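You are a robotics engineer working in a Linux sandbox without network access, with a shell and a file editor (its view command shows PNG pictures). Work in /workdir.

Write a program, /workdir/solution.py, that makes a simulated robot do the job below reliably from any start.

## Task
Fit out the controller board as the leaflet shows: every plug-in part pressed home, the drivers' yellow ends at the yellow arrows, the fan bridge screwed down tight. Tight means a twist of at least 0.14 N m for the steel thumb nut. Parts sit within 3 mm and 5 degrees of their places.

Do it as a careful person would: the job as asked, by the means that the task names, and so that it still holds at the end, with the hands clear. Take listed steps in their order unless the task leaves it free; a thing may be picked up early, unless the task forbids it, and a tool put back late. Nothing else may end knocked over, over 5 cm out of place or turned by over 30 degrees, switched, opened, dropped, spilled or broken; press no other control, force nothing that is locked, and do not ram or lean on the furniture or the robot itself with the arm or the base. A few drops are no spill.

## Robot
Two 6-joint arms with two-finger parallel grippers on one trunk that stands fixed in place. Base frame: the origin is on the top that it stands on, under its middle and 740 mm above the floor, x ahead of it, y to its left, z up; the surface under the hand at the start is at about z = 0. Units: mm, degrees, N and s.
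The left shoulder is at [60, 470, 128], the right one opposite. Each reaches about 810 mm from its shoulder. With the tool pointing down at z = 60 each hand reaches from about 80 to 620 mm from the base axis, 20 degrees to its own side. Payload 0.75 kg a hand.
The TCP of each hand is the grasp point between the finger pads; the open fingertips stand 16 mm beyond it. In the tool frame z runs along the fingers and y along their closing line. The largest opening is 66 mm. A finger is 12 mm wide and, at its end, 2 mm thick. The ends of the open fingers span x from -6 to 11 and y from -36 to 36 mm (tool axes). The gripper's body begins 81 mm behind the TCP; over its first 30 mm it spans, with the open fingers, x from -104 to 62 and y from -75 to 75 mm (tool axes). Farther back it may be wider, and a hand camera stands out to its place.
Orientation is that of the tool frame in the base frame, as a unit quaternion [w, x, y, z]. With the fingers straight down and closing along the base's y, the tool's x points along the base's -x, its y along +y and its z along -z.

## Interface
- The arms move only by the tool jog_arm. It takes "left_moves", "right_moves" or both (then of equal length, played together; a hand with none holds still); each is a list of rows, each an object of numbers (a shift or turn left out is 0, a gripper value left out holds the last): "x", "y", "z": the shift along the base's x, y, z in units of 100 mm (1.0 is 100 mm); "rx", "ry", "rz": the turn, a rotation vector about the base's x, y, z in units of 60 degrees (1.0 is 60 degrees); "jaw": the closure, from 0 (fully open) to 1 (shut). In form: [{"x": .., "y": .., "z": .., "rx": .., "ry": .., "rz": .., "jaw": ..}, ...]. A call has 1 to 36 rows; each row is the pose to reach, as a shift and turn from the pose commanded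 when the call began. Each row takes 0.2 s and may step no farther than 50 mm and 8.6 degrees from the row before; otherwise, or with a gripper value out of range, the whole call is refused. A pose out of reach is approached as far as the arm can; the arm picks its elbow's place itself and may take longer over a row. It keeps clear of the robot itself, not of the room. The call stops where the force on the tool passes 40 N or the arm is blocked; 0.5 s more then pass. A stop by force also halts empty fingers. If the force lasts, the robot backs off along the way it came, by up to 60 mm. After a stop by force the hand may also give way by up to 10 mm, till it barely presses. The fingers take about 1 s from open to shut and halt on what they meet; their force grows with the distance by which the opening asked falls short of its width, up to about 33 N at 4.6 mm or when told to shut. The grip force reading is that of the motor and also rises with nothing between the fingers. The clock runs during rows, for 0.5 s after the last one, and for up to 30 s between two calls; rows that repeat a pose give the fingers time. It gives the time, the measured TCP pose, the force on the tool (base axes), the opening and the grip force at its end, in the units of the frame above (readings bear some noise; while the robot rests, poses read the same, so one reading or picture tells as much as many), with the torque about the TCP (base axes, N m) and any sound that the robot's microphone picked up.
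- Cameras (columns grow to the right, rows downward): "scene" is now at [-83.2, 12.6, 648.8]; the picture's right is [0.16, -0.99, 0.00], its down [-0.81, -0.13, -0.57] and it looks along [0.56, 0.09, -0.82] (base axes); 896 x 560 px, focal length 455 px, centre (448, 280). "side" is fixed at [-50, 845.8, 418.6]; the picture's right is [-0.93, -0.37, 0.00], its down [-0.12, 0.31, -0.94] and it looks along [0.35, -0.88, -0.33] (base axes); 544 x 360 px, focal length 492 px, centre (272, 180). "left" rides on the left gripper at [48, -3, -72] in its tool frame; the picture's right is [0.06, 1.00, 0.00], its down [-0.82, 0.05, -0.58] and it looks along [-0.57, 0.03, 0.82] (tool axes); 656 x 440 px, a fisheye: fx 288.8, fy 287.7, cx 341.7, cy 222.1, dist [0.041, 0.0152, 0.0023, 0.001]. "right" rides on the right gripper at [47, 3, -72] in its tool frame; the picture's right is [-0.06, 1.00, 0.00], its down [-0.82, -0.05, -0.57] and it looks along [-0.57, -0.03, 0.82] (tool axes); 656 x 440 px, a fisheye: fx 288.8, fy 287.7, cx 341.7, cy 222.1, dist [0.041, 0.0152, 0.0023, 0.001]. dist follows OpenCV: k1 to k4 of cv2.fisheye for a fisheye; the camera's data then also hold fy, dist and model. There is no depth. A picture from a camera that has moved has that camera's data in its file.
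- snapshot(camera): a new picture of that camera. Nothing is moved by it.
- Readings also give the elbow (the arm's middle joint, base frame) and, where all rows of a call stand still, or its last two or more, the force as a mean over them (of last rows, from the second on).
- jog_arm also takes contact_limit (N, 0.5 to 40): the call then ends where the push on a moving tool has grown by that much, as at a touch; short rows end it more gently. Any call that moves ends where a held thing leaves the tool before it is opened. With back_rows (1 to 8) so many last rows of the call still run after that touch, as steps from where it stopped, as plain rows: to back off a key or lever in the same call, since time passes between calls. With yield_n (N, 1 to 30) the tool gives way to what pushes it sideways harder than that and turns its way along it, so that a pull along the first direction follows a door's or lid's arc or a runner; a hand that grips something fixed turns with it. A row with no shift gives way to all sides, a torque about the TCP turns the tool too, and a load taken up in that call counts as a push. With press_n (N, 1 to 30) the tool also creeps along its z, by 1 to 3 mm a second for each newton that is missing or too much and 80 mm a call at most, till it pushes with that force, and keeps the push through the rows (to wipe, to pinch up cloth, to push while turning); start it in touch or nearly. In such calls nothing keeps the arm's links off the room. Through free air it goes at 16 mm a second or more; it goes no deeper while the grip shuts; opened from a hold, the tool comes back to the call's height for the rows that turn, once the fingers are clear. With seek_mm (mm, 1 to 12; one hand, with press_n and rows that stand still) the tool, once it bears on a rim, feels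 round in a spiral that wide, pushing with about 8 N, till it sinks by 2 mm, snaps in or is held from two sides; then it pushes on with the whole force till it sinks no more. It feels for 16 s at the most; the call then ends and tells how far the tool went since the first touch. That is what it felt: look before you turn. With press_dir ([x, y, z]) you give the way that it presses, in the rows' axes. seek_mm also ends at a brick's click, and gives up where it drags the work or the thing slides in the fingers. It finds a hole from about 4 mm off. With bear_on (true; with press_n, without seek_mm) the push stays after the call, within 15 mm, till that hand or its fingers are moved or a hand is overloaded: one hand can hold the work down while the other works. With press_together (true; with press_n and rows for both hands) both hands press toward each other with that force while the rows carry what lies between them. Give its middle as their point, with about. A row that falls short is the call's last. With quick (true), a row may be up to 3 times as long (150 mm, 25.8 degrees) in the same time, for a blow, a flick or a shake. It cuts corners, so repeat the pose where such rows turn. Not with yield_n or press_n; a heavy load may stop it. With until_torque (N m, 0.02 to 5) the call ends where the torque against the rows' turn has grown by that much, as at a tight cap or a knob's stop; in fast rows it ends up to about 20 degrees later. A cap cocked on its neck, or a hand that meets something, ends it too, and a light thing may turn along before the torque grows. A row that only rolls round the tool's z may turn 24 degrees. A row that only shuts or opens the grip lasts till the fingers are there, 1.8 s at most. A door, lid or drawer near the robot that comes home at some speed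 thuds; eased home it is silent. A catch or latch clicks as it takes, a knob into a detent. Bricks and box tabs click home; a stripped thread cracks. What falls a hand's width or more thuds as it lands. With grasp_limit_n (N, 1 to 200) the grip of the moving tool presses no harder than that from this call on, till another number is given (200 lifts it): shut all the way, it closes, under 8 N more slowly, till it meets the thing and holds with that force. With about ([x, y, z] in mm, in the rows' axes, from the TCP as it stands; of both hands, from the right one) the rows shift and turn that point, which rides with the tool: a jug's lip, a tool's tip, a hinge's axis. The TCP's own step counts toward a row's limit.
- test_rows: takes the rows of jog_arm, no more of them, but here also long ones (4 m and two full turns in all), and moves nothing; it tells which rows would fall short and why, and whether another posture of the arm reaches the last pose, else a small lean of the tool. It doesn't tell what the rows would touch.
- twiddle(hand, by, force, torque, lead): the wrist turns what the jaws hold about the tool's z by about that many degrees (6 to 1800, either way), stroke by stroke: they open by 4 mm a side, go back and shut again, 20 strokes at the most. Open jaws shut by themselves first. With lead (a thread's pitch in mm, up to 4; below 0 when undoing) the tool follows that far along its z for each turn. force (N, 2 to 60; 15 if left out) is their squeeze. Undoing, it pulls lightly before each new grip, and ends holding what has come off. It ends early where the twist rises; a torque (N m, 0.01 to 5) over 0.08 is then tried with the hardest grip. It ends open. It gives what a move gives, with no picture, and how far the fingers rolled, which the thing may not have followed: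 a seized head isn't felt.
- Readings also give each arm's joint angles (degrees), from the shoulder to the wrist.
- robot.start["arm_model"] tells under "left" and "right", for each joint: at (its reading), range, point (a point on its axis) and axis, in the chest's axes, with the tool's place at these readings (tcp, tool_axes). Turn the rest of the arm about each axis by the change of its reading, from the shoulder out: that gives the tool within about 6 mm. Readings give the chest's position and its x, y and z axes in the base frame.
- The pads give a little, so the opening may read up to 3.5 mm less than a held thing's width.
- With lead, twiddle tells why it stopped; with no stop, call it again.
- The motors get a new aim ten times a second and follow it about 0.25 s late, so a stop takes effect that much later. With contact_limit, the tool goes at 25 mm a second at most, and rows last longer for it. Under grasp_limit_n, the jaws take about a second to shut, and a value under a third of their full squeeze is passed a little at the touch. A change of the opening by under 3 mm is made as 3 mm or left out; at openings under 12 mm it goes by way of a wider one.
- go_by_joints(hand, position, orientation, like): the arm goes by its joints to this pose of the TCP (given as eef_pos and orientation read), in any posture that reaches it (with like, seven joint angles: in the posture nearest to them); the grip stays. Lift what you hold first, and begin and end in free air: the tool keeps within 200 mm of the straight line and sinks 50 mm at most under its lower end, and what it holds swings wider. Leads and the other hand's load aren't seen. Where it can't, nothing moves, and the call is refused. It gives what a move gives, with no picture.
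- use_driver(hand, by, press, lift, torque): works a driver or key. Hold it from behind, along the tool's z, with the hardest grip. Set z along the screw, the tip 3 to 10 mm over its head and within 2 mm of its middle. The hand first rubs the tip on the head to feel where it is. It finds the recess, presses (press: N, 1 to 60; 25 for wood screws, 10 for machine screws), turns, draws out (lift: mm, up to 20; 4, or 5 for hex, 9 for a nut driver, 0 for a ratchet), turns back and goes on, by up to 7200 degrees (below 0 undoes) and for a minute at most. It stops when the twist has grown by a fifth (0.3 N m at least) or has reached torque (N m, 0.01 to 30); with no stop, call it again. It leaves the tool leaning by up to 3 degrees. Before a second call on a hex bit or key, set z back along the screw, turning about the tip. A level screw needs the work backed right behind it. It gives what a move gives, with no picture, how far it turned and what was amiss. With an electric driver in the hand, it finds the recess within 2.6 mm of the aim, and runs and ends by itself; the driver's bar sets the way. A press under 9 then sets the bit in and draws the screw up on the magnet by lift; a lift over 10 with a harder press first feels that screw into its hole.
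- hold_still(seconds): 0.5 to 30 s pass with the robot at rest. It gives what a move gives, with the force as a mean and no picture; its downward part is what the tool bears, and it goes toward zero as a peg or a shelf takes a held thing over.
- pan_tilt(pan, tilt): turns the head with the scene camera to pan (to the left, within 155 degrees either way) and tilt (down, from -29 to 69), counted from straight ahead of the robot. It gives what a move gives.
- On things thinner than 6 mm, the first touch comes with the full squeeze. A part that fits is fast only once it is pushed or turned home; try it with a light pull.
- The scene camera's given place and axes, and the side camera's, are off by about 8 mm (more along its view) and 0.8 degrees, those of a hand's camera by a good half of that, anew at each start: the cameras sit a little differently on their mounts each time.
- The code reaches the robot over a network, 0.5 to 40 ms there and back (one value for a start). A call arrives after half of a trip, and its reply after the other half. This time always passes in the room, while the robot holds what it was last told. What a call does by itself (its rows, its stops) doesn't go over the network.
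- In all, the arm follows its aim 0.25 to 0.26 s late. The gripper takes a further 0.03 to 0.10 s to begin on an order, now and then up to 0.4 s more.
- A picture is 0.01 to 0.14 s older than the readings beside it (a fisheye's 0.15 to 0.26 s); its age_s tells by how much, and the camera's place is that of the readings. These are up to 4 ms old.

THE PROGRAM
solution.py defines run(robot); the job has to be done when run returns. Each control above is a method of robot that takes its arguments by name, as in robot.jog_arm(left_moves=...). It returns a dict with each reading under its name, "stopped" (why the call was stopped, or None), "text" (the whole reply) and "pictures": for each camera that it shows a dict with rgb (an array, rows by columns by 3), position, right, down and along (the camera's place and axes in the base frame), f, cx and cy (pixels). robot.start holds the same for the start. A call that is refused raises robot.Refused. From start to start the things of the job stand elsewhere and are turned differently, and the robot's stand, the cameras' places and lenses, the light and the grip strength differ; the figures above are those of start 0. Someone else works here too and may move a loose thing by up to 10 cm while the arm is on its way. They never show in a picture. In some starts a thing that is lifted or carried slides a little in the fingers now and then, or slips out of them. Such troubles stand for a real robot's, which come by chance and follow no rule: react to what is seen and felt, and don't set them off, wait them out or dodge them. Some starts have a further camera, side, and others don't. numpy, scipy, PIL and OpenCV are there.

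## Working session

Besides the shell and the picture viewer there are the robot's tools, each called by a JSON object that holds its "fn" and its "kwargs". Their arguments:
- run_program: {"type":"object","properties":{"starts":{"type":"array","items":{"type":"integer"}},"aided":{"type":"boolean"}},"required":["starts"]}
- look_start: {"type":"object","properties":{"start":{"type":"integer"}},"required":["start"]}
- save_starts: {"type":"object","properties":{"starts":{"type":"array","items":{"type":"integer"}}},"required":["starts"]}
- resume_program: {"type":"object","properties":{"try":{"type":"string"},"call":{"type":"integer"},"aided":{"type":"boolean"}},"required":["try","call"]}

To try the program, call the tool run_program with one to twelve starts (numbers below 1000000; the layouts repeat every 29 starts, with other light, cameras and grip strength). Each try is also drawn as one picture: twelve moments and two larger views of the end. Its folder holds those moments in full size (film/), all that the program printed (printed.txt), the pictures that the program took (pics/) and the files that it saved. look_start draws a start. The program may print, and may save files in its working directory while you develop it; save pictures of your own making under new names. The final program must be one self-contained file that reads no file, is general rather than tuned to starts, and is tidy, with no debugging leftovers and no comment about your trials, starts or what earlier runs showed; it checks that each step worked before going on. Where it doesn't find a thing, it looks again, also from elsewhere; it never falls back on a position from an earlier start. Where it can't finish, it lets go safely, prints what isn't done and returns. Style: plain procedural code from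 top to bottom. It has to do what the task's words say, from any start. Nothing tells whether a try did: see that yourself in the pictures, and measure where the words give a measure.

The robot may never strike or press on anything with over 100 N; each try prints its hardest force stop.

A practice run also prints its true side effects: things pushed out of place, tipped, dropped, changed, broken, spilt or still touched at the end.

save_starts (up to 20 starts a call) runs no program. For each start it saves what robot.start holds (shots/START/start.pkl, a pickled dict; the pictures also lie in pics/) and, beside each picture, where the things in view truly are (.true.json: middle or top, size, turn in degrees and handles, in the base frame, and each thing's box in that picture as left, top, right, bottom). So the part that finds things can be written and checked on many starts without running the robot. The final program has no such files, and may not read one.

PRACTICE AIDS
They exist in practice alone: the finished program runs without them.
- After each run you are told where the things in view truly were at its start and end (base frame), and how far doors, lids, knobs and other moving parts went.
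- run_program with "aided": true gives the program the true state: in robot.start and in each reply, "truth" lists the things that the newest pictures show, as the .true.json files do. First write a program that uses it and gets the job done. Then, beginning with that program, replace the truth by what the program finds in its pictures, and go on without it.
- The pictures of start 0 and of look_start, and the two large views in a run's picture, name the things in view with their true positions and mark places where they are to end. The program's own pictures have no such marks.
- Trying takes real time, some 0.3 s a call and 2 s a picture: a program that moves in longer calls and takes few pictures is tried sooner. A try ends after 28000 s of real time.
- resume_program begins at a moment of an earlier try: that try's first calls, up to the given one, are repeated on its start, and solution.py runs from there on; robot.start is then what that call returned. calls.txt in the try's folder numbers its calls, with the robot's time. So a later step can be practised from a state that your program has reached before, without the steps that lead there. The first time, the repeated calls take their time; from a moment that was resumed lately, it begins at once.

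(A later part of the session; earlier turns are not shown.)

View /workdir/v/m1.png

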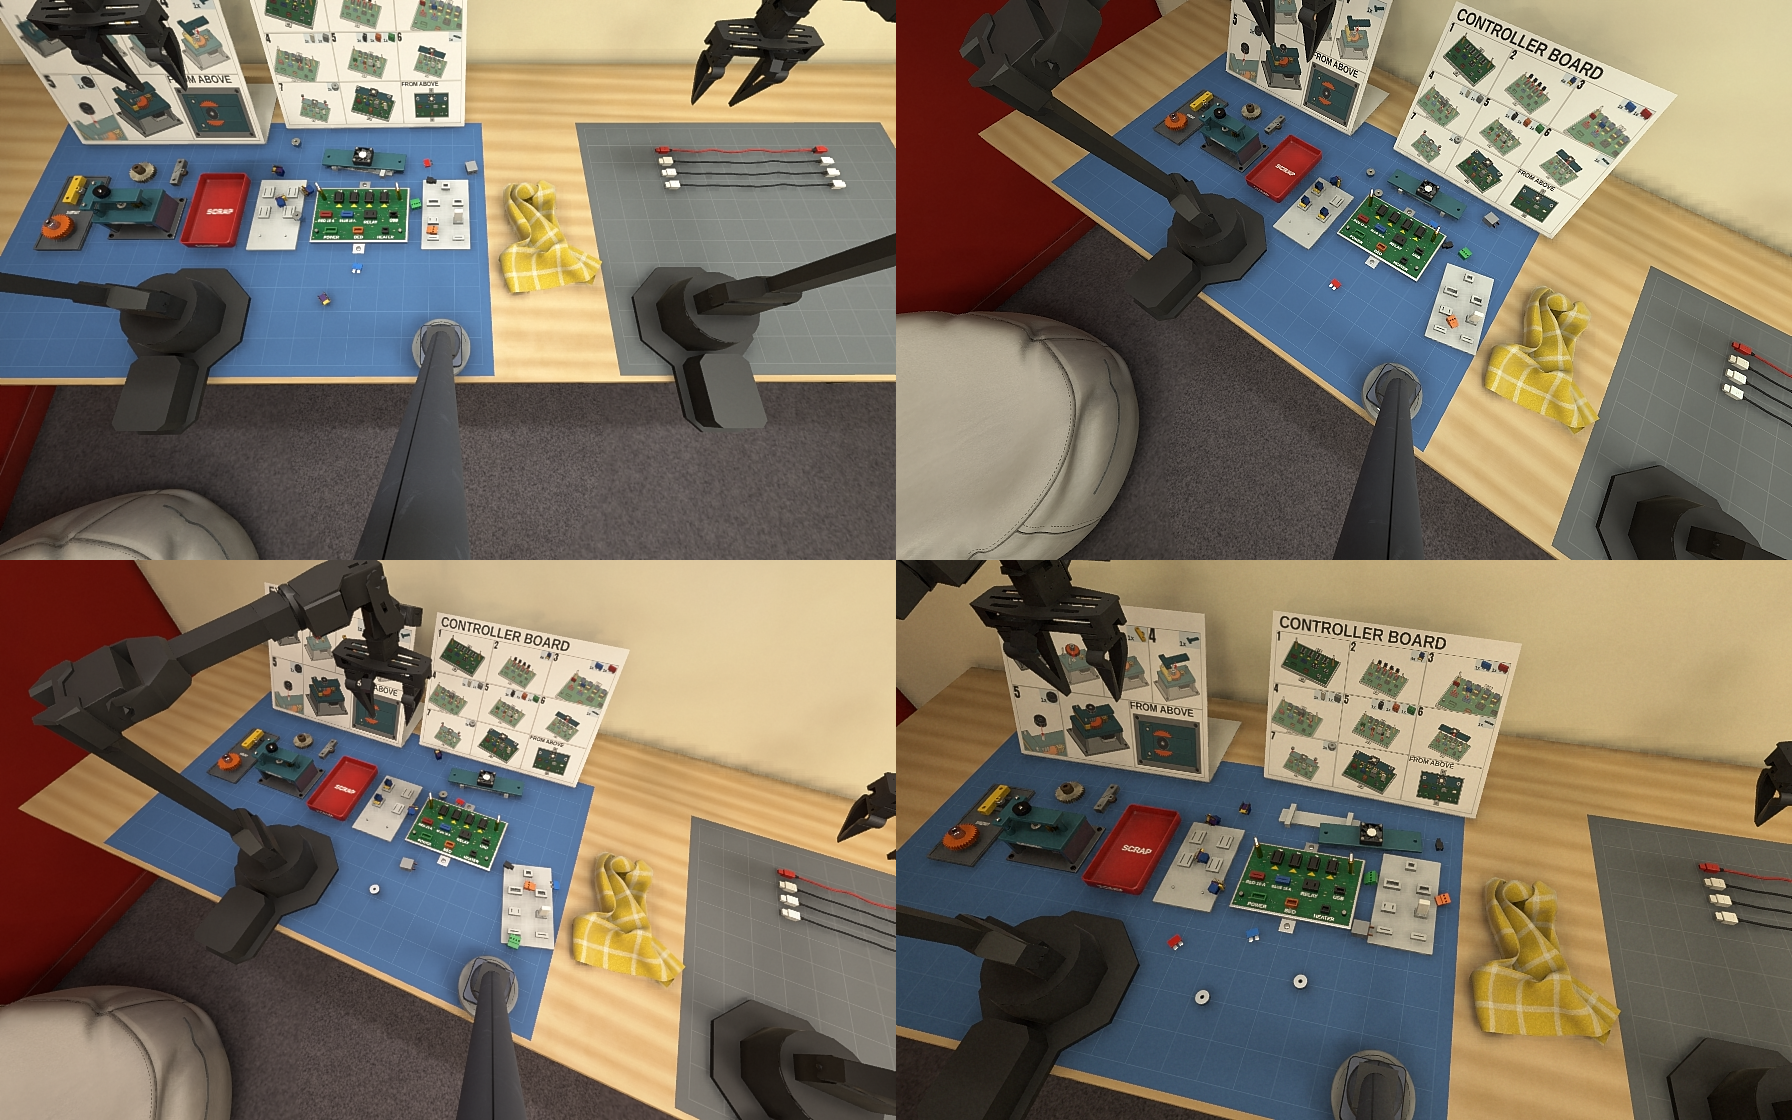

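```bash
cd /workdir; python3 - <<'E'
import json,glob,collections
T={}
for s in range(0,40):
    seen={}
    for f in glob.glob(f'shots/{s}/pics/*.true.json'):
        d=json.load(open(f))
        for t in d['things']:
            key=(t['name'],tuple(t.get('centre',t.get('top',[]))))
            seen[key]=t
    T[s]=list(seen.values())
names=collections.Counter(t['name'] for s in T for t in T[s])
print(names)
for s in T:
    for t in T[s]:
        if 'size' not in t: print(s,t)
for n in ['fan bridge','memory stick','driver holder','steel thumb nut','grey relay']:
    print(n)
    for s in range(29):
        print('  ',s,' | '.join('%s y%d t%d'%([int(x) for x in t['centre']],t['yaw'],t['tilt']) for t in T[s] if t['name']==n))
import pickle
pickle.dump(T,open('truth.pkl','wb'))
print([s for s in range(40) if glob.glob(f'shots/{s}/pics/*side.png')])
E
```

```text
Counter({'stepper driver': 160, 'steel thumb nut': 80, 'fan bridge': 40, 'red fuse': 40, 'blue fuse': 40, 'grey relay': 40, 'memory stick': 40, 'green terminal plug': 40, 'orange terminal plug': 40, 'black terminal plug': 40, 'driver holder': 28, 'red scrap tray': 20, 'yellow towel': 12, 'black thumb nut': 10, 'extruder cover': 5, 'plug holder': 3, 'motor pinion': 2})
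4 {'name': 'motor pinion', 'centre': [280.0, 595.0, 60.0], 'moves': 'turns', 'axis': [0.0, 0.0, 1.0], 'pivot': [280.0, 595.0, 55.0], 'now': 0.0, 'shut_open': [0.0, 360.0]}
5 {'name': 'yellow towel', 'centre': [247.0, -194.0, 19.0], 'corners': [[108.0, -137.0, 15.0], [124.0, -293.0, 4.0], [342.0, -237.0, 27.0], [350.0, -139.0, 19.0]], 'top_z': 61.0, 'own_corners': [[304.0, -247.0, 1.0], [344.0, -173.0, 1.0], [125.0, -161.0, 1.0], [178.0, -324.0, 1.0]], 'lies_open': 0.27, 'box': [-6, -11, 131, 166]}
6 {'name': 'yellow towel', 'centre': [247.0, -194.0, 19.0], 'corners': [[108.0, -137.0, 15.0], [124.0, -293.0, 4.0], [342.0, -237.0, 27.0], [350.0, -139.0, 19.0]], 'top_z': 61.0, 'own_corners': [[304.0, -247.0, 1.0], [344.0, -173.0, 1.0], [125.0, -161.0, 1.0], [178.0, -324.0, 1.0]], 'lies_open': 0.27, 'box': [-9, -38, 103, 145]}
8 {'name': 'yellow towel', 'centre': [247.0, -194.0, 19.0], 'corners': [[108.0, -137.0, 15.0], [124.0, -293.0, 4.0], [342.0, -237.0, 27.0], [350.0, -139.0, 19.0]], 'top_z': 61.0, 'own_corners': [[304.0, -247.0, 1.0], [344.0, -173.0, 1.0], [125.0, -161.0, 1.0], [178.0, -324.0, 1.0]], 'lies_open': 0.27, 'box': [-6, -16, 128, 161]}
14 {'name': 'yellow towel', 'centre': [247.0, -194.0, 19.0], 'corners': [[108.0, -137.0, 15.0], [124.0, -293.0, 4.0], [342.0, -237.0, 27.0], [350.0, -139.0, 19.0]], 'top_z': 61.0, 'own_corners': [[304.0, -247.0, 1.0], [344.0, -173.0, 1.0], [125.0, -161.0, 1.0], [178.0, -324.0, 1.0]], 'lies_open': 0.27, 'box': [3, 17, 39, 81]}
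15 {'name': 'yellow towel', 'centre': [247.0, -194.0, 19.0], 'corners': [[108.0, -137.0, 15.0], [124.0, -293.0, 4.0], [342.0, -237.0, 27.0], [350.0, -139.0, 19.0]], 'top_z': 61.0, 'own_corners': [[304.0, -247.0, 1.0], [344.0, -173.0, 1.0], [125.0, -161.0, 1.0], [178.0, -324.0, 1.0]], 'lies_open': 0.27, 'box': [-9, -43, 106, 146]}
16 {'name': 'yellow towel', 'centre': [247.0, -194.0, 19.0], 'corners': [[108.0, -137.0, 15.0], [124.0, -293.0, 4.0], [342.0, -237.0, 27.0], [350.0, -139.0, 19.0]], 'top_z': 61.0, 'own_corners': [[304.0, -247.0, 1.0], [344.0, -173.0, 1.0], [125.0, -161.0, 1.0], [178.0, -324.0, 1.0]], 'lies_open': 0.27, 'box': [-10, -41, 136, 157]}
23 {'name': 'yellow towel', 'centre': [247.0, -194.0, 19.0], 'corners': [[108.0, -137.0, 15.0], [124.0, -293.0, 4.0], [342.0, -237.0, 27.0], [350.0, -139.0, 19.0]], 'top_z': 61.0, 'own_corners': [[304.0, -247.0, 1.0], [344.0, -173.0, 1.0], [125.0, -161.0, 1.0], [178.0, -324.0, 1.0]], 'lies_open': 0.27, 'box': [-10, -50, 130, 155]}
25 {'name': 'yellow towel', 'centre': [247.0, -194.0, 19.0], 'corners': [[108.0, -137.0, 15.0], [124.0, -293.0, 4.0], [342.0, -237.0, 27.0], [350.0, -139.0, 19.0]], 'top_z': 61.0, 'own_corners': [[304.0, -247.0, 1.0], [344.0, -173.0, 1.0], [125.0, -161.0, 1.0], [178.0, -324.0, 1.0]], 'lies_open': 0.27, 'box': [-3, -5, 128, 168]}
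26 {'name': 'motor pinion', 'centre': [280.0, 595.0, 60.0], 'moves': 'turns', 'axis': [0.0, 0.0, 1.0], 'pivot': [280.0, 595.0, 55.0], 'now': 0.0, 'shut_open': [0.0, 360.0]}
27 {'name': 'yellow towel', 'centre': [247.0, -194.0, 19.0], 'corners': [[108.0, -137.0, 15.0], [124.0, -293.0, 4.0], [342.0, -237.0, 27.0], [350.0, -139.0, 19.0]], 'top_z': 61.0, 'own_corners': [[304.0, -247.0, 1.0], [344.0, -173.0, 1.0], [125.0, -161.0, 1.0], [178.0, -324.0, 1.0]], 'lies_open': 0.27, 'box': [-4, -14, 132, 166]}
33 {'name': 'yellow towel', 'centre': [247.0, -194.0, 19.0], 'corners': [[108.0, -137.0, 15.0], [124.0, -293.0, 4.0], [342.0, -237.0, 27.0], [350.0, -139.0, 19.0]], 'top_z': 61.0, 'own_corners': [[304.0, -247.0, 1.0], [344.0, -173.0, 1.0], [125.0, -161.0, 1.0], [178.0, -324.0, 1.0]], 'lies_open': 0.27, 'box': [-10, -43, 139, 154]}
36 {'name': 'yellow towel', 'centre': [247.0, -194.0, 19.0], 'corners': [[108.0, -137.0, 15.0], [124.0, -293.0, 4.0], [342.0, -237.0, 27.0], [350.0, -139.0, 19.0]], 'top_z': 61.0, 'own_corners': [[304.0, -247.0, 1.0], [344.0, -173.0, 1.0], [125.0, -161.0, 1.0], [178.0, -324.0, 1.0]], 'lies_open': 0.27, 'box': [-12, -4, 126, 173]}
38 {'name': 'yellow towel', 'centre': [247.0, -194.0, 19.0], 'corners': [[108.0, -137.0, 15.0], [124.0, -293.0, 4.0], [342.0, -237.0, 27.0], [350.0, -139.0, 19.0]], 'top_z': 61.0, 'own_corners': [[304.0, -247.0, 1.0], [344.0, -173.0, 1.0], [125.0, -161.0, 1.0], [178.0, -324.0, 1.0]], 'lies_open': 0.27, 'box': [-9, -66, 141, 146]}
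fan bridge
   0 [429, 150, 23] y-89 t0
   1 [422, 173, 23] y85 t0
   2 [421, 161, 23] y-90 t0
   3 [443, 157, 23] y-82 t0
   4 [399, 69, 19] y99 t5
   5 [460, 165, 23] y-99 t0
   6 [397, 148, 22] y-110 t1
   7 [446, 249, 23] y-96 t0
   8 [404, 206, 22] y90 t17
   9 [462, 158, 23] y-85 t0
   10 [381, 166, 14] y-89 t10
   11 [423, 192, 23] y-92 t0
   12 [402, 143, 23] y118 t0
   13 [444, 195, 23] y-92 t0
   14 [395, 97, 21] y79 t15
   15 [374, 166, 22] y84 t7
   16 [393, 214, 22] y-68 t1
   17 [442, 135, 23] y-87 t0
   18 [467, 187, 23] y-90 t0
   19 [418, 165, 23] y-90 t0
   20 [425, 170, 23] y-90 t0
   21 [458, 210, 23] y-76 t0
   22 [397, 173, 23] y-89 t0
   23 [396, 148, 23] y-91 t0
   24 [417, 103, 19] y-89 t5
   25 [407, 154, 23] y-88 t0
   26 [454, 146, 23] y-100 t0
   27 [414, 156, 23] y-84 t0
   28 [443, 149, 23] y-86 t0
memory stick
   0 [349, -62, 28] y-74 t0
   1 [268, -34, 28] y-90 t0
   2 [208, -58, 28] y-77 t0
   3 [169, -55, 28] y-74 t0
   4 [268, -34, 28] y-90 t0
   5 [343, -25, 28] y-94 t0
   6 [268, -34, 28] y-90 t0
   7 [268, -34, 28] y-90 t0
   8 [268, -34, 28] y-90 t0
   9 [275, -25, 28] y-96 t0
   10 [268, -34, 28] y-90 t0
   11 [194, -69, 28] y-96 t0
   12 [268, -34, 28] y-90 t0
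   13 [268, -34, 28] y-90 t0
   14 [268, -34, 28] y-90 t0
   15 [298, -22, 28] y-90 t0
   16 [234, -18, 28] y-95 t0
   17 [204, -37, 28] y-99 t0
   18 [268, -34, 28] y-90 t0
   19 [268, -34, 28] y-90 t0
   20 [257, -41, 28] y-88 t0
   21 [282, -20, 28] y-93 t0
   22 [284, -41, 28] y-88 t0
   23 [299, -64, 28] y-81 t0
   24 [264, -40, 28] y-90 t0
   25 [249, -60, 28] y-80 t0
   26 [268, -34, 28] y-90 t0
   27 [259, -80, 28] y-89 t0
   28 [268, -34, 28] y-90 t0
driver holder
   0 [290, 348, 6] y-90 t0
   1 [290, 348, 6] y-90 t0
   2 [240, 345, 6] y-91 t0
   3 [290, 348, 6] y-90 t0
   4 
   5 [229, 346, 6] y-85 t0
   6 
   7 [301, 353, 6] y-87 t0
   8 [284, 339, 6] y-99 t0
   9 [290, 348, 6] y-90 t0
   10 
   11 
   12 [296, 344, 6] y-91 t0
   13 
   14 
   15 [290, 348, 6] y-90 t0
   16 [298, 352, 6] y-88 t0
   17 
   18 
   19 [306, 343, 6] y-83 t0
   20 [290, 348, 6] y-90 t0
   21 [290, 348, 6] y-90 t0
   22 [290, 348, 6] y-90 t0
   23 [292, 332, 6] y-83 t0
   24 [290, 348, 6] y-90 t0
   25 [290, 348, 6] y-90 t0
   26 
   27 [290, 348, 6] y-90 t0
   28 [292, 335, 6] y-87 t0
steel thumb nut
   0 [209, 351, 13] y-161 t0 | [383, 322, 7] y-32 t9
   1 [476, 336, 7] y-36 t0 | [277, 300, 13] y25 t0
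   2 [361, 253, 7] y51 t0 | [403, 301, 7] y65 t0
   3 [369, 240, 7] y40 t0 | [89, 272, 7] y99 t0
   4 [74, 254, 7] y-135 t0 | [124, 125, 7] y44 t0
   5 [130, 197, 7] y-54 t0 | [403, 339, 7] y177 t0
   6 [145, 188, 7] y-176 t0 | [107, 44, 7] y75 t0
   7 [368, 162, 11] y140 t17 | [128, 70, 7] y26 t0
   8 [134, 296, 7] y168 t0 | [192, 171, 8] y110 t19
   9 [140, 343, 7] y107 t0 | [163, 289, 7] y-104 t0
   10 [440, 279, 7] y101 t0 | [124, 134, 7] y-8 t0
   11 [362, 129, 7] y178 t0 | [102, 303, 7] y-123 t0
   12 [398, 340, 9] y-95 t90 | [430, 294, 7] y158 t0
   13 [451, 327, 7] y104 t0 | [95, 125, 7] y-145 t0
   14 [135, 184, 7] y12 t0 | [280, 352, 13] y96 t0
   15 [196, 181, 9] y-105 t23 | [441, 300, 7] y-104 t0
   16 [417, 417, 7] y-82 t0 | [202, 190, 7] y-48 t0
   17 [100, 254, 7] y111 t0 | [413, 262, 7] y-81 t0
   18 [464, 329, 7] y-114 t0 | [95, 101, 7] y57 t0
   19 [94, 94, 7] y150 t0 | [366, 222, 7] y-96 t0
   20 [267, 279, 9] y-74 t27 | [230, 279, 9] y-13 t25
   21 [196, 220, 7] y172 t0 | [142, 247, 7] y56 t0
   22 [246, 319, 13] y-160 t0 | [112, 101, 7] y-172 t0
   23 [165, 175, 7] y94 t0 | [168, 223, 7] y12 t0
   24 [127, 322, 7] y114 t0 | [370, 142, 9] y90 t90
   25 [136, 174, 7] y-132 t0 | [161, 230, 7] y-114 t0
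   26 [70, 320, 7] y148 t0 | [210, 215, 9] y156 t30
   27 [220, 302, 13] y-2 t0 | [189, 254, 7] y76 t0
   28 [131, 165, 7] y137 t0 | [203, 189, 9] y-55 t58
grey relay
   0 [196, 174, 12] y133 t82
   1 [408, -65, 8] y-76 t90
   2 [445, 7, 8] y161 t90
   3 [167, 233, 8] y-173 t90
   4 [223, 51, 9] y179 t93
   5 [441, -4, 24] y-4 t0
   6 [155, 53, 8] y176 t90
   7 [431, -35, 8] y1 t90
   8 [117, 186, 8] y112 t90
   9 [375, 232, 8] y-164 t90
   10 [206, -13, 14] y21 t90
   11 [92, 181, 8] y-4 t90
   12 [92, 98, 8] y-25 t90
   13 [451, -20, 8] y-143 t90
   14 [157, 88, 8] y-162 t90
   15 [350, -97, 8] y-66 t90
   16 [165, 119, 8] y85 t90
   17 [371, 183, 11] y138 t102
   18 [468, 4, 8] y-91 t90
   19 [308, 52, 11] y112 t91
   20 [379, 159, 10] y-107 t74
   21 [432, -86, 8] y93 t90
   22 [292, 50, 11] y45 t81
   23 [125, 65, 8] y-93 t90
   24 [112, 117, 8] y134 t90
   25 [84, 204, 8] y51 t90
   26 [127, 190, 8] y-14 t90
   27 [267, 6, 11] y-104 t94
   28 [197, 19, 12] y20 t84
[0, 1, 2, 3, 4, 5, 6, 7, 8, 9, 10, 11, 12, 13, 14, 15, 16, 17, 18, 19, 20, 21, 22, 23, 24, 25, 26, 27, 28, 29, 30, 31, 32, 33, 34, 35, 36, 37, 38, 39]
```

{"fn": "look_start", "kwargs": {"start": 2}}

```text
t: 0.0
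left_eef_pos: [267.8, 379.8, 347.5]
left_orientation: [-0.003, 0.0, 1.0, 0.002]
left_contact_force: [0.6, -1.2, 0.0]
left_torque: [0.01, -0.03, 0.01]
left_finger_gap: 66.0
left_gripper_force: 0.1
left_joint angles: [23.5, -20.3, 0.0, 87.3, 0.0, 113.4, 23.4]
left_elbow: [15.8, 489.0, 429.9]
right_eef_pos: [395.6, -470.2, 204.5]
right_orientation: [-0.005, 0.001, 1.0, -0.001]
right_contact_force: [0.1, -0.2, -0.5]
right_torque: [-0.06, 0.01, 0.02]
right_finger_gap: 66.0
right_gripper_force: 0.2
right_joint angles: [0.0, -3.9, 0.0, 99.1, -0.1, 85.5, 0.1]
right_elbow: [99.2, -470.0, 430.8]
chest position: [0.1, -0.2, 128.0]
chest axes: [[1.0, 0.0, 0.0], [0.0, 1.0, 0.0], [0.0, 0.0, 1.0]]
head pan, tilt: [34.7, 65.4]
pictures: runs/003_start2/pics/000_scene.png, runs/003_start2/pics/000_right.png, runs/003_start2/pics/000_left.png, runs/003_start2/pics/000_side.png
```

View /workdir/runs/003_start2/pics/000_scene.png

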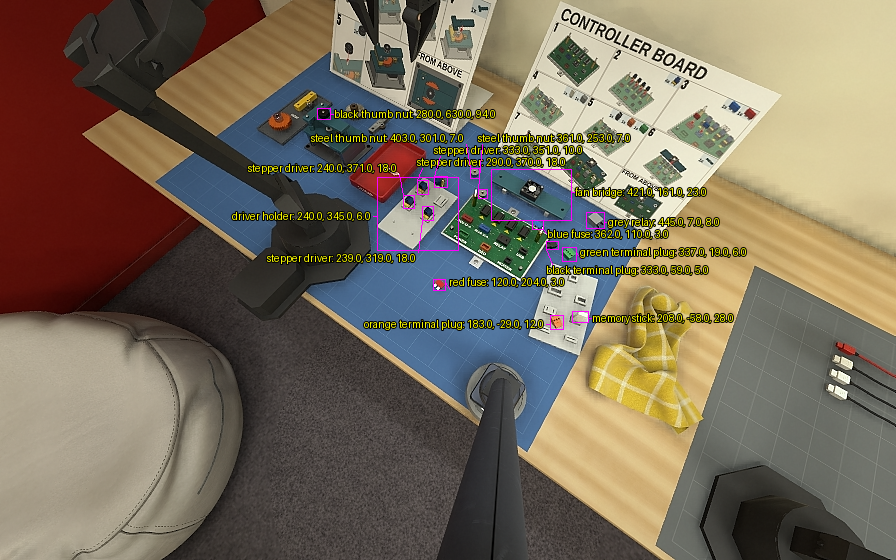

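```bash
cd /workdir; python3 - <<'E'
import pickle
T=pickle.load(open('truth.pkl','rb'))
for n in ['stepper driver','red fuse','blue fuse','green terminal plug','orange terminal plug','black terminal plug']:
    print(n)
    for s in range(29):
        print('  ',s,' | '.join('%s y%d t%d'%([int(x) for x in t['centre']],t['yaw'],t['tilt']) for t in T[s] if t['name']==n))
for s in range(29,40):
    print(s,[ (t['centre'],t['yaw']) for t in T[s] if t['name'] in('red fuse','memory stick')],[ (t['centre'],t['yaw']) for t in T[s-29] if t['name'] in('red fuse','memory stick')])
for s in range(40):
    for t in T[s]:
        if t['name']=='plug holder': print(s,t)
E
```

```text
stepper driver
   0 [298, 346, 14] y-98 t96 | [275, 280, 8] y-161 t96 | [380, 398, 12] y53 t96 | [369, 265, 12] y-160 t180
   1 [316, 340, 14] y-158 t96 | [97, 223, 12] y127 t180 | [395, 363, 12] y-7 t180 | [344, 292, 12] y-91 t105
   2 [240, 371, 18] y-91 t0 | [239, 319, 18] y-91 t0 | [290, 370, 18] y-91 t0 | [333, 351, 10] y-1 t76
   3 [290, 374, 18] y-90 t0 | [299, 289, 10] y-99 t104 | [340, 374, 18] y-90 t0 | [486, 304, 12] y-42 t180
   4 [300, 348, 14] y-92 t96 | [247, 300, 14] y170 t96 | [381, 362, 12] y-22 t127 | [419, 312, 12] y87 t180
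   5 [227, 372, 18] y-85 t0 | [170, 298, 14] y-52 t96 | [478, 347, 12] y15 t180 | [309, 315, 14] y58 t96
   6 [202, 389, 13] y-162 t113 | [165, 205, 12] y179 t180 | [356, 352, 14] y-162 t96 | [374, 292, 11] y-85 t108
   7 [330, 365, 14] y-19 t96 | [324, 296, 12] y35 t180 | [390, 373, 12] y12 t74 | [369, 268, 8] y179 t96
   8 [288, 364, 18] y-99 t0 | [218, 283, 8] y91 t96 | [338, 356, 18] y-99 t0 | [373, 323, 12] y-14 t101
   9 [290, 374, 18] y-90 t0 | [286, 287, 10] y-90 t77 | [365, 353, 14] y-46 t96 | [428, 303, 12] y12 t180
   10 [250, 360, 14] y-116 t96 | [258, 318, 14] y-170 t96 | [340, 374, 18] y-90 t0 | [361, 282, 8] y90 t96
   11 [86, 278, 12] y112 t180 | [228, 304, 14] y-140 t96 | [340, 374, 18] y-90 t0 | [340, 322, 18] y-90 t0
   12 [296, 370, 18] y-91 t0 | [242, 296, 14] y51 t96 | [346, 346, 14] y-176 t96 | [332, 292, 14] y157 t96
   13 [240, 380, 14] y-142 t96 | [237, 307, 14] y156 t96 | [351, 374, 18] y-89 t0 | [395, 320, 11] y0 t115
   14 [242, 349, 8] y-70 t96 | [215, 353, 12] y33 t180 | [363, 327, 14] y-72 t96 | [379, 287, 11] y-108 t96
   15 [309, 363, 14] y84 t96 | [290, 322, 18] y-90 t0 | [363, 394, 14] y-120 t96 | [340, 322, 18] y-90 t0
   16 [297, 378, 18] y-88 t0 | [95, 266, 12] y146 t180 | [347, 380, 18] y-88 t0 | [348, 328, 18] y-88 t0
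   17 [271, 356, 14] y7 t96 | [210, 290, 11] y-113 t96 | [340, 374, 18] y-90 t0 | [340, 322, 18] y-90 t0
   18 [203, 348, 8] y-16 t96 | [302, 326, 18] y-92 t0 | [333, 348, 14] y109 t96 | [341, 293, 11] y-105 t96
   19 [214, 354, 12] y-162 t80 | [268, 348, 14] y43 t96 | [353, 374, 18] y-83 t0 | [335, 285, 10] y-83 t76
   20 [252, 385, 14] y-34 t96 | [290, 322, 18] y-90 t0 | [371, 384, 14] y-180 t96 | [426, 330, 12] y113 t180
   21 [290, 374, 18] y-90 t0 | [287, 347, 14] y82 t96 | [452, 346, 12] y-39 t180 | [342, 284, 8] y-23 t96
   22 [231, 393, 13] y65 t96 | [200, 303, 12] y-155 t123 | [435, 281, 12] y-137 t180 | [343, 290, 10] y-90 t112
   23 [289, 358, 18] y-83 t0 | [295, 307, 18] y-83 t0 | [441, 379, 12] y-9 t180 | [391, 291, 11] y-59 t119
   24 [239, 335, 14] y-100 t96 | [179, 255, 12] y-72 t180 | [340, 374, 18] y-90 t0 | [318, 282, 8] y-90 t96
   25 [316, 358, 14] y88 t96 | [242, 290, 11] y-105 t96 | [434, 284, 12] y-77 t180 | [404, 281, 12] y3 t180
   26 [289, 333, 19] y-90 t0 | [164, 281, 12] y100 t180 | [314, 412, 10] y94 t93 | [435, 264, 12] y-60 t180
   27 [226, 353, 14] y-97 t96 | [268, 293, 12] y-93 t102 | [340, 345, 14] y-169 t96 | [436, 338, 12] y83 t180
   28 [269, 382, 14] y6 t96 | [271, 322, 14] y-87 t96 | [446, 320, 12] y117 t180 | [392, 292, 9] y0 t103
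red fuse
   0 [90, 152, 3] y-57 t90
   1 [423, 31, 3] y-165 t90
   2 [120, 204, 3] y81 t90
   3 [366, 197, 3] y78 t90
   4 [146, 330, 3] y146 t90
   5 [182, -30, 3] y163 t90
   6 [417, -91, 3] y-101 t90
   7 [384, 202, 3] y-17 t90
   8 [115, -49, 3] y-112 t90
   9 [295, -25, 9] y85 t90
   10 [75, 264, 3] y91 t90
   11 [235, 40, 3] y12 t90
   12 [181, 71, 3] y-86 t90
   13 [456, 38, 3] y13 t90
   14 [365, -76, 3] y-8 t90
   15 [28, 73, 3] y-28 t90
   16 [175, 308, 3] y-61 t90
   17 [456, -30, 3] y93 t90
   18 [163, 135, 3] y45 t90
   19 [96, 228, 3] y32 t90
   20 [90, 226, 3] y179 t90
   21 [180, 99, 3] y-157 t90
   22 [162, 186, 3] y-125 t90
   23 [166, -6, 3] y97 t90
   24 [99, 230, 3] y25 t90
   25 [302, 14, 9] y123 t90
   26 [89, 33, 3] y164 t90
   27 [75, 60, 3] y-38 t90
   28 [284, 32, 9] y114 t90
blue fuse
   0 [235, -28, 3] y-123 t90
   1 [164, 169, 3] y81 t90
   2 [362, 110, 3] y84 t90
   3 [243, -64, 5] y21 t106
   4 [182, 218, 3] y121 t90
   5 [386, 263, 3] y136 t90
   6 [200, -84, 3] y-177 t90
   7 [146, 196, 3] y11 t90
   8 [126, 114, 3] y-155 t90
   9 [481, -52, 3] y-76 t90
   10 [422, 6, 3] y-95 t90
   11 [187, 89, 3] y-61 t90
   12 [209, -62, 5] y0 t107
   13 [143, 169, 3] y-164 t90
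   14 [348, -46, 9] y-156 t90
   15 [133, 194, 3] y123 t90
   16 [160, 199, 3] y50 t90
   17 [375, -58, 3] y-146 t90
   18 [108, -7, 3] y116 t90
   19 [408, 20, 3] y174 t90
   20 [132, 110, 3] y-51 t90
   21 [301, 13, 9] y124 t90
   22 [111, -51, 3] y75 t90
   23 [274, -30, 9] y-57 t90
   24 [331, 27, 9] y66 t90
   25 [137, -79, 3] y-29 t90
   26 [458, 12, 3] y106 t90
   27 [133, 308, 3] y-56 t90
   28 [369, 214, 3] y73 t90
green terminal plug
   0 [192, 109, 6] y38 t90
   1 [312, 56, 6] y-74 t90
   2 [337, 19, 6] y-109 t90
   3 [97, -21, 12] y92 t90
   4 [318, 56, 7] y9 t66
   5 [197, 98, 6] y-35 t90
   6 [302, 55, 6] y-105 t90
   7 [315, 48, 10] y71 t83
   8 [215, -3, 12] y125 t90
   9 [345, 35, 12] y1 t90
   10 [163, 46, 6] y115 t90
   11 [318, 46, 6] y13 t90
   12 [243, -13, 12] y51 t90
   13 [181, 81, 6] y102 t90
   14 [288, 57, 6] y-178 t90
   15 [280, 12, 12] y129 t90
   16 [164, 14, 9] y-24 t90
   17 [256, 8, 18] y-99 t0
   18 [304, 56, 7] y-27 t63
   19 [312, 18, 18] y-90 t0
   20 [299, 12, 18] y-88 t0
   21 [236, 7, 12] y-55 t90
   22 [252, -19, 12] y-89 t90
   23 [334, -6, 18] y-81 t0
   24 [247, -74, 9] y-63 t90
   25 [260, -7, 12] y-177 t90
   26 [295, 40, 12] y53 t90
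   27 [155, 103, 6] y59 t90
   28 [384, 60, 6] y-6 t90
orange terminal plug
   0 [85, 38, 6] y-32 t90
   1 [244, 20, 12] y-7 t90
   2 [183, -29, 12] y147 t90
   3 [217, -17, 12] y-175 t90
   4 [300, -65, 10] y28 t98
   5 [392, 0, 12] y79 t90
   6 [266, -81, 6] y-128 t90
   7 [289, -93, 6] y-63 t90
   8 [284, -86, 6] y145 t90
   9 [135, -76, 6] y-134 t90
   10 [109, 21, 6] y-89 t90
   11 [238, -74, 18] y-96 t0
   12 [166, 13, 6] y-42 t90
   13 [239, -64, 10] y-51 t92
   14 [183, -95, 6] y-14 t90
   15 [267, -83, 6] y-141 t90
   16 [201, -100, 6] y-26 t90
   17 [180, -10, 12] y99 t90
   18 [249, 13, 12] y-15 t90
   19 [160, 80, 6] y67 t90
   20 [421, -7, 6] y23 t90
   21 [253, -39, 12] y-147 t90
   22 [125, 18, 6] y50 t90
   23 [275, -110, 8] y-163 t90
   24 [400, -103, 6] y120 t90
   25 [279, -82, 12] y53 t109
   26 [297, -17, 12] y135 t90
   27 [381, -59, 8] y-102 t90
   28 [134, -43, 6] y149 t90
black terminal plug
   0 [384, 23, 11] y121 t90
   1 [368, 23, 11] y-94 t90
   2 [333, 59, 5] y140 t90
   3 [246, 36, 11] y-77 t90
   4 [414, -52, 5] y13 t90
   5 [447, 41, 11] y58 t90
   6 [348, -39, 11] y102 t90
   7 [485, 7, 5] y12 t90
   8 [359, 39, 11] y115 t90
   9 [325, -97, 5] y-164 t90
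   10 [319, -3, 11] y-3 t90
   11 [385, 65, 5] y-100 t90
   12 [444, 10, 5] y-105 t90
   13 [357, 35, 11] y9 t90
   14 [251, -99, 5] y18 t90
   15 [372, -36, 11] y28 t90
   16 [322, 1, 18] y-95 t0
   17 [402, -8, 5] y-72 t90
   18 [416, -21, 5] y-179 t90
   19 [343, 27, 11] y-1 t90
   20 [350, 51, 6] y117 t90
   21 [368, -102, 5] y-86 t90
   22 [353, -55, 11] y5 t90
   23 [375, -81, 9] y-81 t109
   24 [436, -39, 5] y165 t90
   25 [424, -4, 5] y-79 t90
   26 [464, -80, 5] y-58 t90
   27 [419, -2, 5] y-100 t90
   28 [427, -95, 5] y146 t90
29 [([90.0, 152.0, 3.0], -57.0), ([349.0, -62.0, 28.0], -74.0)] [([90.0, 152.0, 3.0], -57.0), ([349.0, -62.0, 28.0], -74.0)]
30 [([423.0, 31.0, 3.0], -165.0), ([268.0, -34.0, 28.0], -90.0)] [([423.0, 31.0, 3.0], -165.0), ([268.0, -34.0, 28.0], -90.0)]
31 [([120.0, 204.0, 3.0], 81.0), ([208.0, -58.0, 28.0], -77.0)] [([120.0, 204.0, 3.0], 81.0), ([208.0, -58.0, 28.0], -77.0)]
32 [([366.0, 197.0, 3.0], 78.0), ([169.0, -55.0, 28.0], -74.0)] [([366.0, 197.0, 3.0], 78.0), ([169.0, -55.0, 28.0], -74.0)]
33 [([146.0, 330.0, 3.0], 146.0), ([268.0, -34.0, 28.0], -90.0)] [([146.0, 330.0, 3.0], 146.0), ([268.0, -34.0, 28.0], -90.0)]
34 [([182.0, -30.0, 3.0], 163.0), ([343.0, -25.0, 28.0], -94.0)] [([182.0, -30.0, 3.0], 163.0), ([343.0, -25.0, 28.0], -94.0)]
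35 [([417.0, -91.0, 3.0], -101.0), ([268.0, -34.0, 28.0], -90.0)] [([417.0, -91.0, 3.0], -101.0), ([268.0, -34.0, 28.0], -90.0)]
36 [([384.0, 202.0, 3.0], -17.0), ([268.0, -34.0, 28.0], -90.0)] [([384.0, 202.0, 3.0], -17.0), ([268.0, -34.0, 28.0], -90.0)]
37 [([115.0, -49.0, 3.0], -112.0), ([268.0, -34.0, 28.0], -90.0)] [([115.0, -49.0, 3.0], -112.0), ([268.0, -34.0, 28.0], -90.0)]
38 [([295.0, -25.0, 9.0], 85.0), ([275.0, -25.0, 28.0], -96.0)] [([295.0, -25.0, 9.0], 85.0), ([275.0, -25.0, 28.0], -96.0)]
39 [([75.0, 264.0, 3.0], 91.0), ([268.0, -34.0, 28.0], -90.0)] [([75.0, 264.0, 3.0], 91.0), ([268.0, -34.0, 28.0], -90.0)]
6 {'name': 'plug holder', 'centre': [290.0, -8.0, 8.0], 'size': [100.0, 170.0, 16.0], 'yaw': -90.0, 'tilt': 0, 'foot_top_z': [0.0, 16.0], 'box': [47, 14, 150, 143]}
14 {'name': 'plug holder', 'centre': [290.0, -8.0, 8.0], 'size': [100.0, 170.0, 16.0], 'yaw': -90.0, 'tilt': 0, 'foot_top_z': [0.0, 16.0], 'box': [-1, -70, 141, 99]}
38 {'name': 'plug holder', 'centre': [300.0, -2.0, 8.0], 'size': [100.0, 170.0, 16.0], 'yaw': -96.0, 'tilt': 0, 'foot_top_z': [0.0, 16.0], 'box': [95, 1, 204, 144]}
```

```bash
cd /workdir; cat > solution.py <<'E'
import numpy as np, time, pickle, os
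from scipy.spatial.transform import Rotation as Rot

def quat(r,h):
    w,x,y,z=r[h+'_orientation']; return Rot.from_quat([x,y,z,w])
def run(robot):
    print(os.getcwd(), dir(robot))
    st={'r':robot.start}
    print(robot.start.keys())
    print(robot.start.get('truth'))
    cmd={h:[np.array(robot.start[h+'_eef_pos']),quat(robot.start,h)] for h in('left','right')}
    def go(h,p,R,jaw=None):
        p=np.array(p,float)
        d=p-cmd[h][0]; rv=(R*cmd[h][1].inv()).as_rotvec(degrees=True)
        n=int(max(np.linalg.norm(d)/30,np.linalg.norm(rv)/7,1))+1
        rows=[]
        for k in list(range(1,n+1))+[n]:
            a=k/n
            row=dict(zip(('x','y','z','rx','ry','rz'),[float(v) for v in list(d*a/100)+list(rv*a/60)]))
            if jaw is not None: row['jaw']=jaw
            rows.append(row)
        t=time.time()
        r=robot.jog_arm(**{h+'_moves':rows})
        print('wall',time.time()-t,list(r['pictures'].keys()) if 'pictures' in r else None, type(r['pictures']))
        print(r['text'])
        cmd[h]=[p,R]
        print('err',np.array(r[h+'_eef_pos'])-p,(quat(r,h)*R.inv()).as_rotvec(degrees=True))
        return r
    def snap(c):
        t=time.time()
        r=robot.snapshot(camera=c); print('snap',c,time.time()-t,r.keys()); print(r['text']); return r
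    D=Rot.from_quat([0,1,0,0])
    def ori(yaw,pitch): return Rot.from_euler('z',yaw,degrees=True)*Rot.from_euler('y',-pitch,degrees=True)*D
    r=go('left',[350,170,260],ori(0,0)); snap('left')
    r=go('left',[400,170,200],ori(0,35)); snap('left')
    r=go('left',[440,170,150],ori(0,35)); snap('left')
    r=go('left',[330,170,150],ori(0,0)); snap('left')
    r=go('left',[330,170,90],ori(0,0)); snap('left')
    r=go('left',[330,170,90],ori(0,0),1.0); snap('left')
    r=go('left',[280,170,90],ori(0,-35),0.0); snap('left')
    r=go('left',[290,345,80],ori(0,0),0.0); snap('left')
    r=robot.pan_tilt(pan=20,tilt=45); print(r['text'], r['pictures'].keys())
    snap('scene')
    print(r.get('truth'))
E
```

```text
(no output)
```

{"fn": "run_program", "kwargs": {"starts": [2], "aided": true}}

```text
start 2: the program ran to its end; ended at 16 s after 18 calls; force stops 0; side effects: none; picture: runs/004_start2/film.png
truly, at the start (base frame, mm): fan bridge middle [421.0, 161.0, 23.0], turned -90.0 degrees; stepper driver middle [240.0, 371.0, 18.0], turned -91.0 degrees; stepper driver middle [239.0, 319.0, 18.0], turned -91.0 degrees; stepper driver middle [290.0, 370.0, 18.0], turned -91.0 degrees; stepper driver middle [333.0, 351.0, 10.0], turned -1.0 degrees; red fuse middle [120.0, 204.0, 3.0], turned 81.0 degrees; blue fuse middle [362.0, 110.0, 3.0], turned 84.0 degrees; grey relay middle [445.0, 7.0, 8.0], turned 161.0 degrees; memory stick middle [208.0, -58.0, 28.0], turned -77.0 degrees; green terminal plug middle [337.0, 19.0, 6.0], turned -109.0 degrees; orange terminal plug middle [183.0, -29.0, 12.0], turned 147.0 degrees; black terminal plug middle [333.0, 59.0, 5.0], turned 140.0 degrees; steel thumb nut middle [361.0, 253.0, 7.0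], turned 51.0 degrees; steel thumb nut middle [403.0, 301.0, 7.0], turned 65.0 degrees; driver holder middle [240.0, 345.0, 6.0], turned -91.0 degrees; black thumb nut middle [280.0, 630.0, 94.0], turned -90.0 degrees
truly, at the end (base frame, mm): fan bridge middle [421.0, 161.0, 23.0], turned -90.0 degrees; stepper driver middle [240.0, 371.0, 18.0], turned -91.0 degrees; stepper driver middle [239.0, 319.0, 18.0], turned -91.0 degrees; stepper driver middle [290.0, 370.0, 18.0], turned -91.0 degrees; stepper driver middle [333.0, 351.0, 10.0], turned -1.0 degrees; red fuse middle [120.0, 204.0, 3.0], turned 81.0 degrees; blue fuse middle [362.0, 110.0, 3.0], turned 84.0 degrees; grey relay middle [445.0, 7.0, 8.0], turned 161.0 degrees; memory stick middle [208.0, -58.0, 28.0], turned -77.0 degrees; green terminal plug middle [337.0, 19.0, 6.0], turned -109.0 degrees; orange terminal plug middle [183.0, -29.0, 12.0], turned 147.0 degrees; black terminal plug middle [333.0, 59.0, 5.0], turned 140.0 degrees; steel thumb nut middle [361.0, 253.0, 7.0], turned 51.0 degrees; steel thumb nut middle [403.0, 301.0, 7.0], turned 65.0 degrees; driver holder middle [240.0, 345.0, 6.0], turned -91.0 degrees; red scrap tray middle [295.0, 472.0, 12.0], turned -90.0 degrees
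t_elbow: [99.2, -470.0, 430.8]
chest position: [0.1, -0.2, 128.0]
chest axes: [[1.0, 0.0, 0.0], [0.0, 1.0, 0.0], [0.0, 0.0, 1.0]]
head pan, tilt: [20.0, 45.0] dict_keys([])
snap scene 0.6796257495880127 dict_keys(['stopped', 'text', 'taken', 'truth', 'pictures'])
taken
[{'name': 'fan bridge', 'centre': [421.0, 161.0, 23.0], 'size': [184.0, 44.0, 21.0], 'yaw': -90.0, 'tilt': 0, 'foot_top_z': [12.0, 33.0]}, {'name': 'stepper driver', 'centre': [240.0, 371.0, 18.0], 'size': [15.0, 20.0, 23.0], 'yaw': -91.0, 'tilt': 0, 'foot_top_z': [6.0, 29.0]}, {'name': 'stepper driver', 'centre': [239.0, 319.0, 18.0], 'size': [15.0, 20.0, 23.0], 'yaw': -91.0, 'tilt': 0, 'foot_top_z': [6.0, 29.0]}, {'name': 'stepper driver', 'centre': [290.0, 370.0, 18.0], 'size': [15.0, 20.0, 23.0], 'yaw': -91.0, 'tilt': 0, 'foot_top_z': [6.0, 29.0]}, {'name': 'stepper driver', 'centre': [333.0, 351.0, 10.0], 'size': [15.0, 20.0, 23.0], 'yaw': -1.0, 'tilt': 76, 'foot_top_z': [-1.0, 22.0]}, {'name': 'red fuse', 'centre': [120.0, 204.0, 3.0], 'size': [19.0, 5.0, 19.0], 'yaw': 81.0, 'tilt': 90, 'foot_top_z': [0.0, 5.0]}, {'name': 'blue fuse', 'centre': [362.0, 110.0, 3.0], 'size': [19.0, 5.0, 19.0], 'yaw': 84.0, 'tilt': 90, 'foot_top_z': [0.0, 5.0]}, {'name': 'grey relay', 'centre': [445.0, 7.0, 8.0], 'size': [23.0, 16.0, 33.0], 'yaw': 161.0, 'tilt': 90, 'foot_top_z': [0.0, 16.0]}, {'name': 'memory stick', 'centre': [208.0, -58.0, 28.0], 'size': [17.0, 8.0, 43.0], 'yaw': -77.0, 'tilt': 0, 'foot_top_z': [7.0, 50.0]}, {'name': 'green terminal plug', 'centre': [337.0, 19.0, 6.0], 'size': [20.0, 12.0, 22.0], 'yaw': -109.0, 'tilt': 90, 'foot_top_z': [0.0, 12.0]}, {'name': 'orange terminal plug', 'centre': [183.0, -29.0, 12.0], 'size': [15.0, 12.0, 22.0], 'yaw': 147.0, 'tilt': 90, 'foot_top_z': [6.0, 18.0]}, {'name':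 'black terminal plug', 'centre': [333.0, 59.0, 5.0], 'size': [10.0, 12.0, 22.0], 'yaw': 140.0, 'tilt': 90, 'foot_top_z': [0.0, 10.0]}, {'name': 'steel thumb nut', 'centre': [361.0, 253.0, 7.0], 'size': [20.0, 20.0, 13.0], 'yaw': 51.0, 'tilt': 0, 'foot_top_z': [0.0, 13.0]}, {'name': 'steel thumb nut', 'centre': [403.0, 301.0, 7.0], 'size': [20.0, 20.0, 13.0], 'yaw': 65.0, 'tilt': 0, 'foot_top_z': [0.0, 13.0]}, {'name': 'driver holder', 'centre': [240.0, 345.0, 6.0], 'size': [100.0, 170.0, 12.0], 'yaw': -91.0, 'tilt': 0, 'foot_top_z': [0.0, 12.0]}, {'name': 'red scrap tray', 'centre': [295.0, 472.0, 12.0], 'size': [100.0, 170.0, 24.0], 'yaw': -90.0, 'tilt': 0, 'foot_top_z': [0.0, 24.0]}]
```

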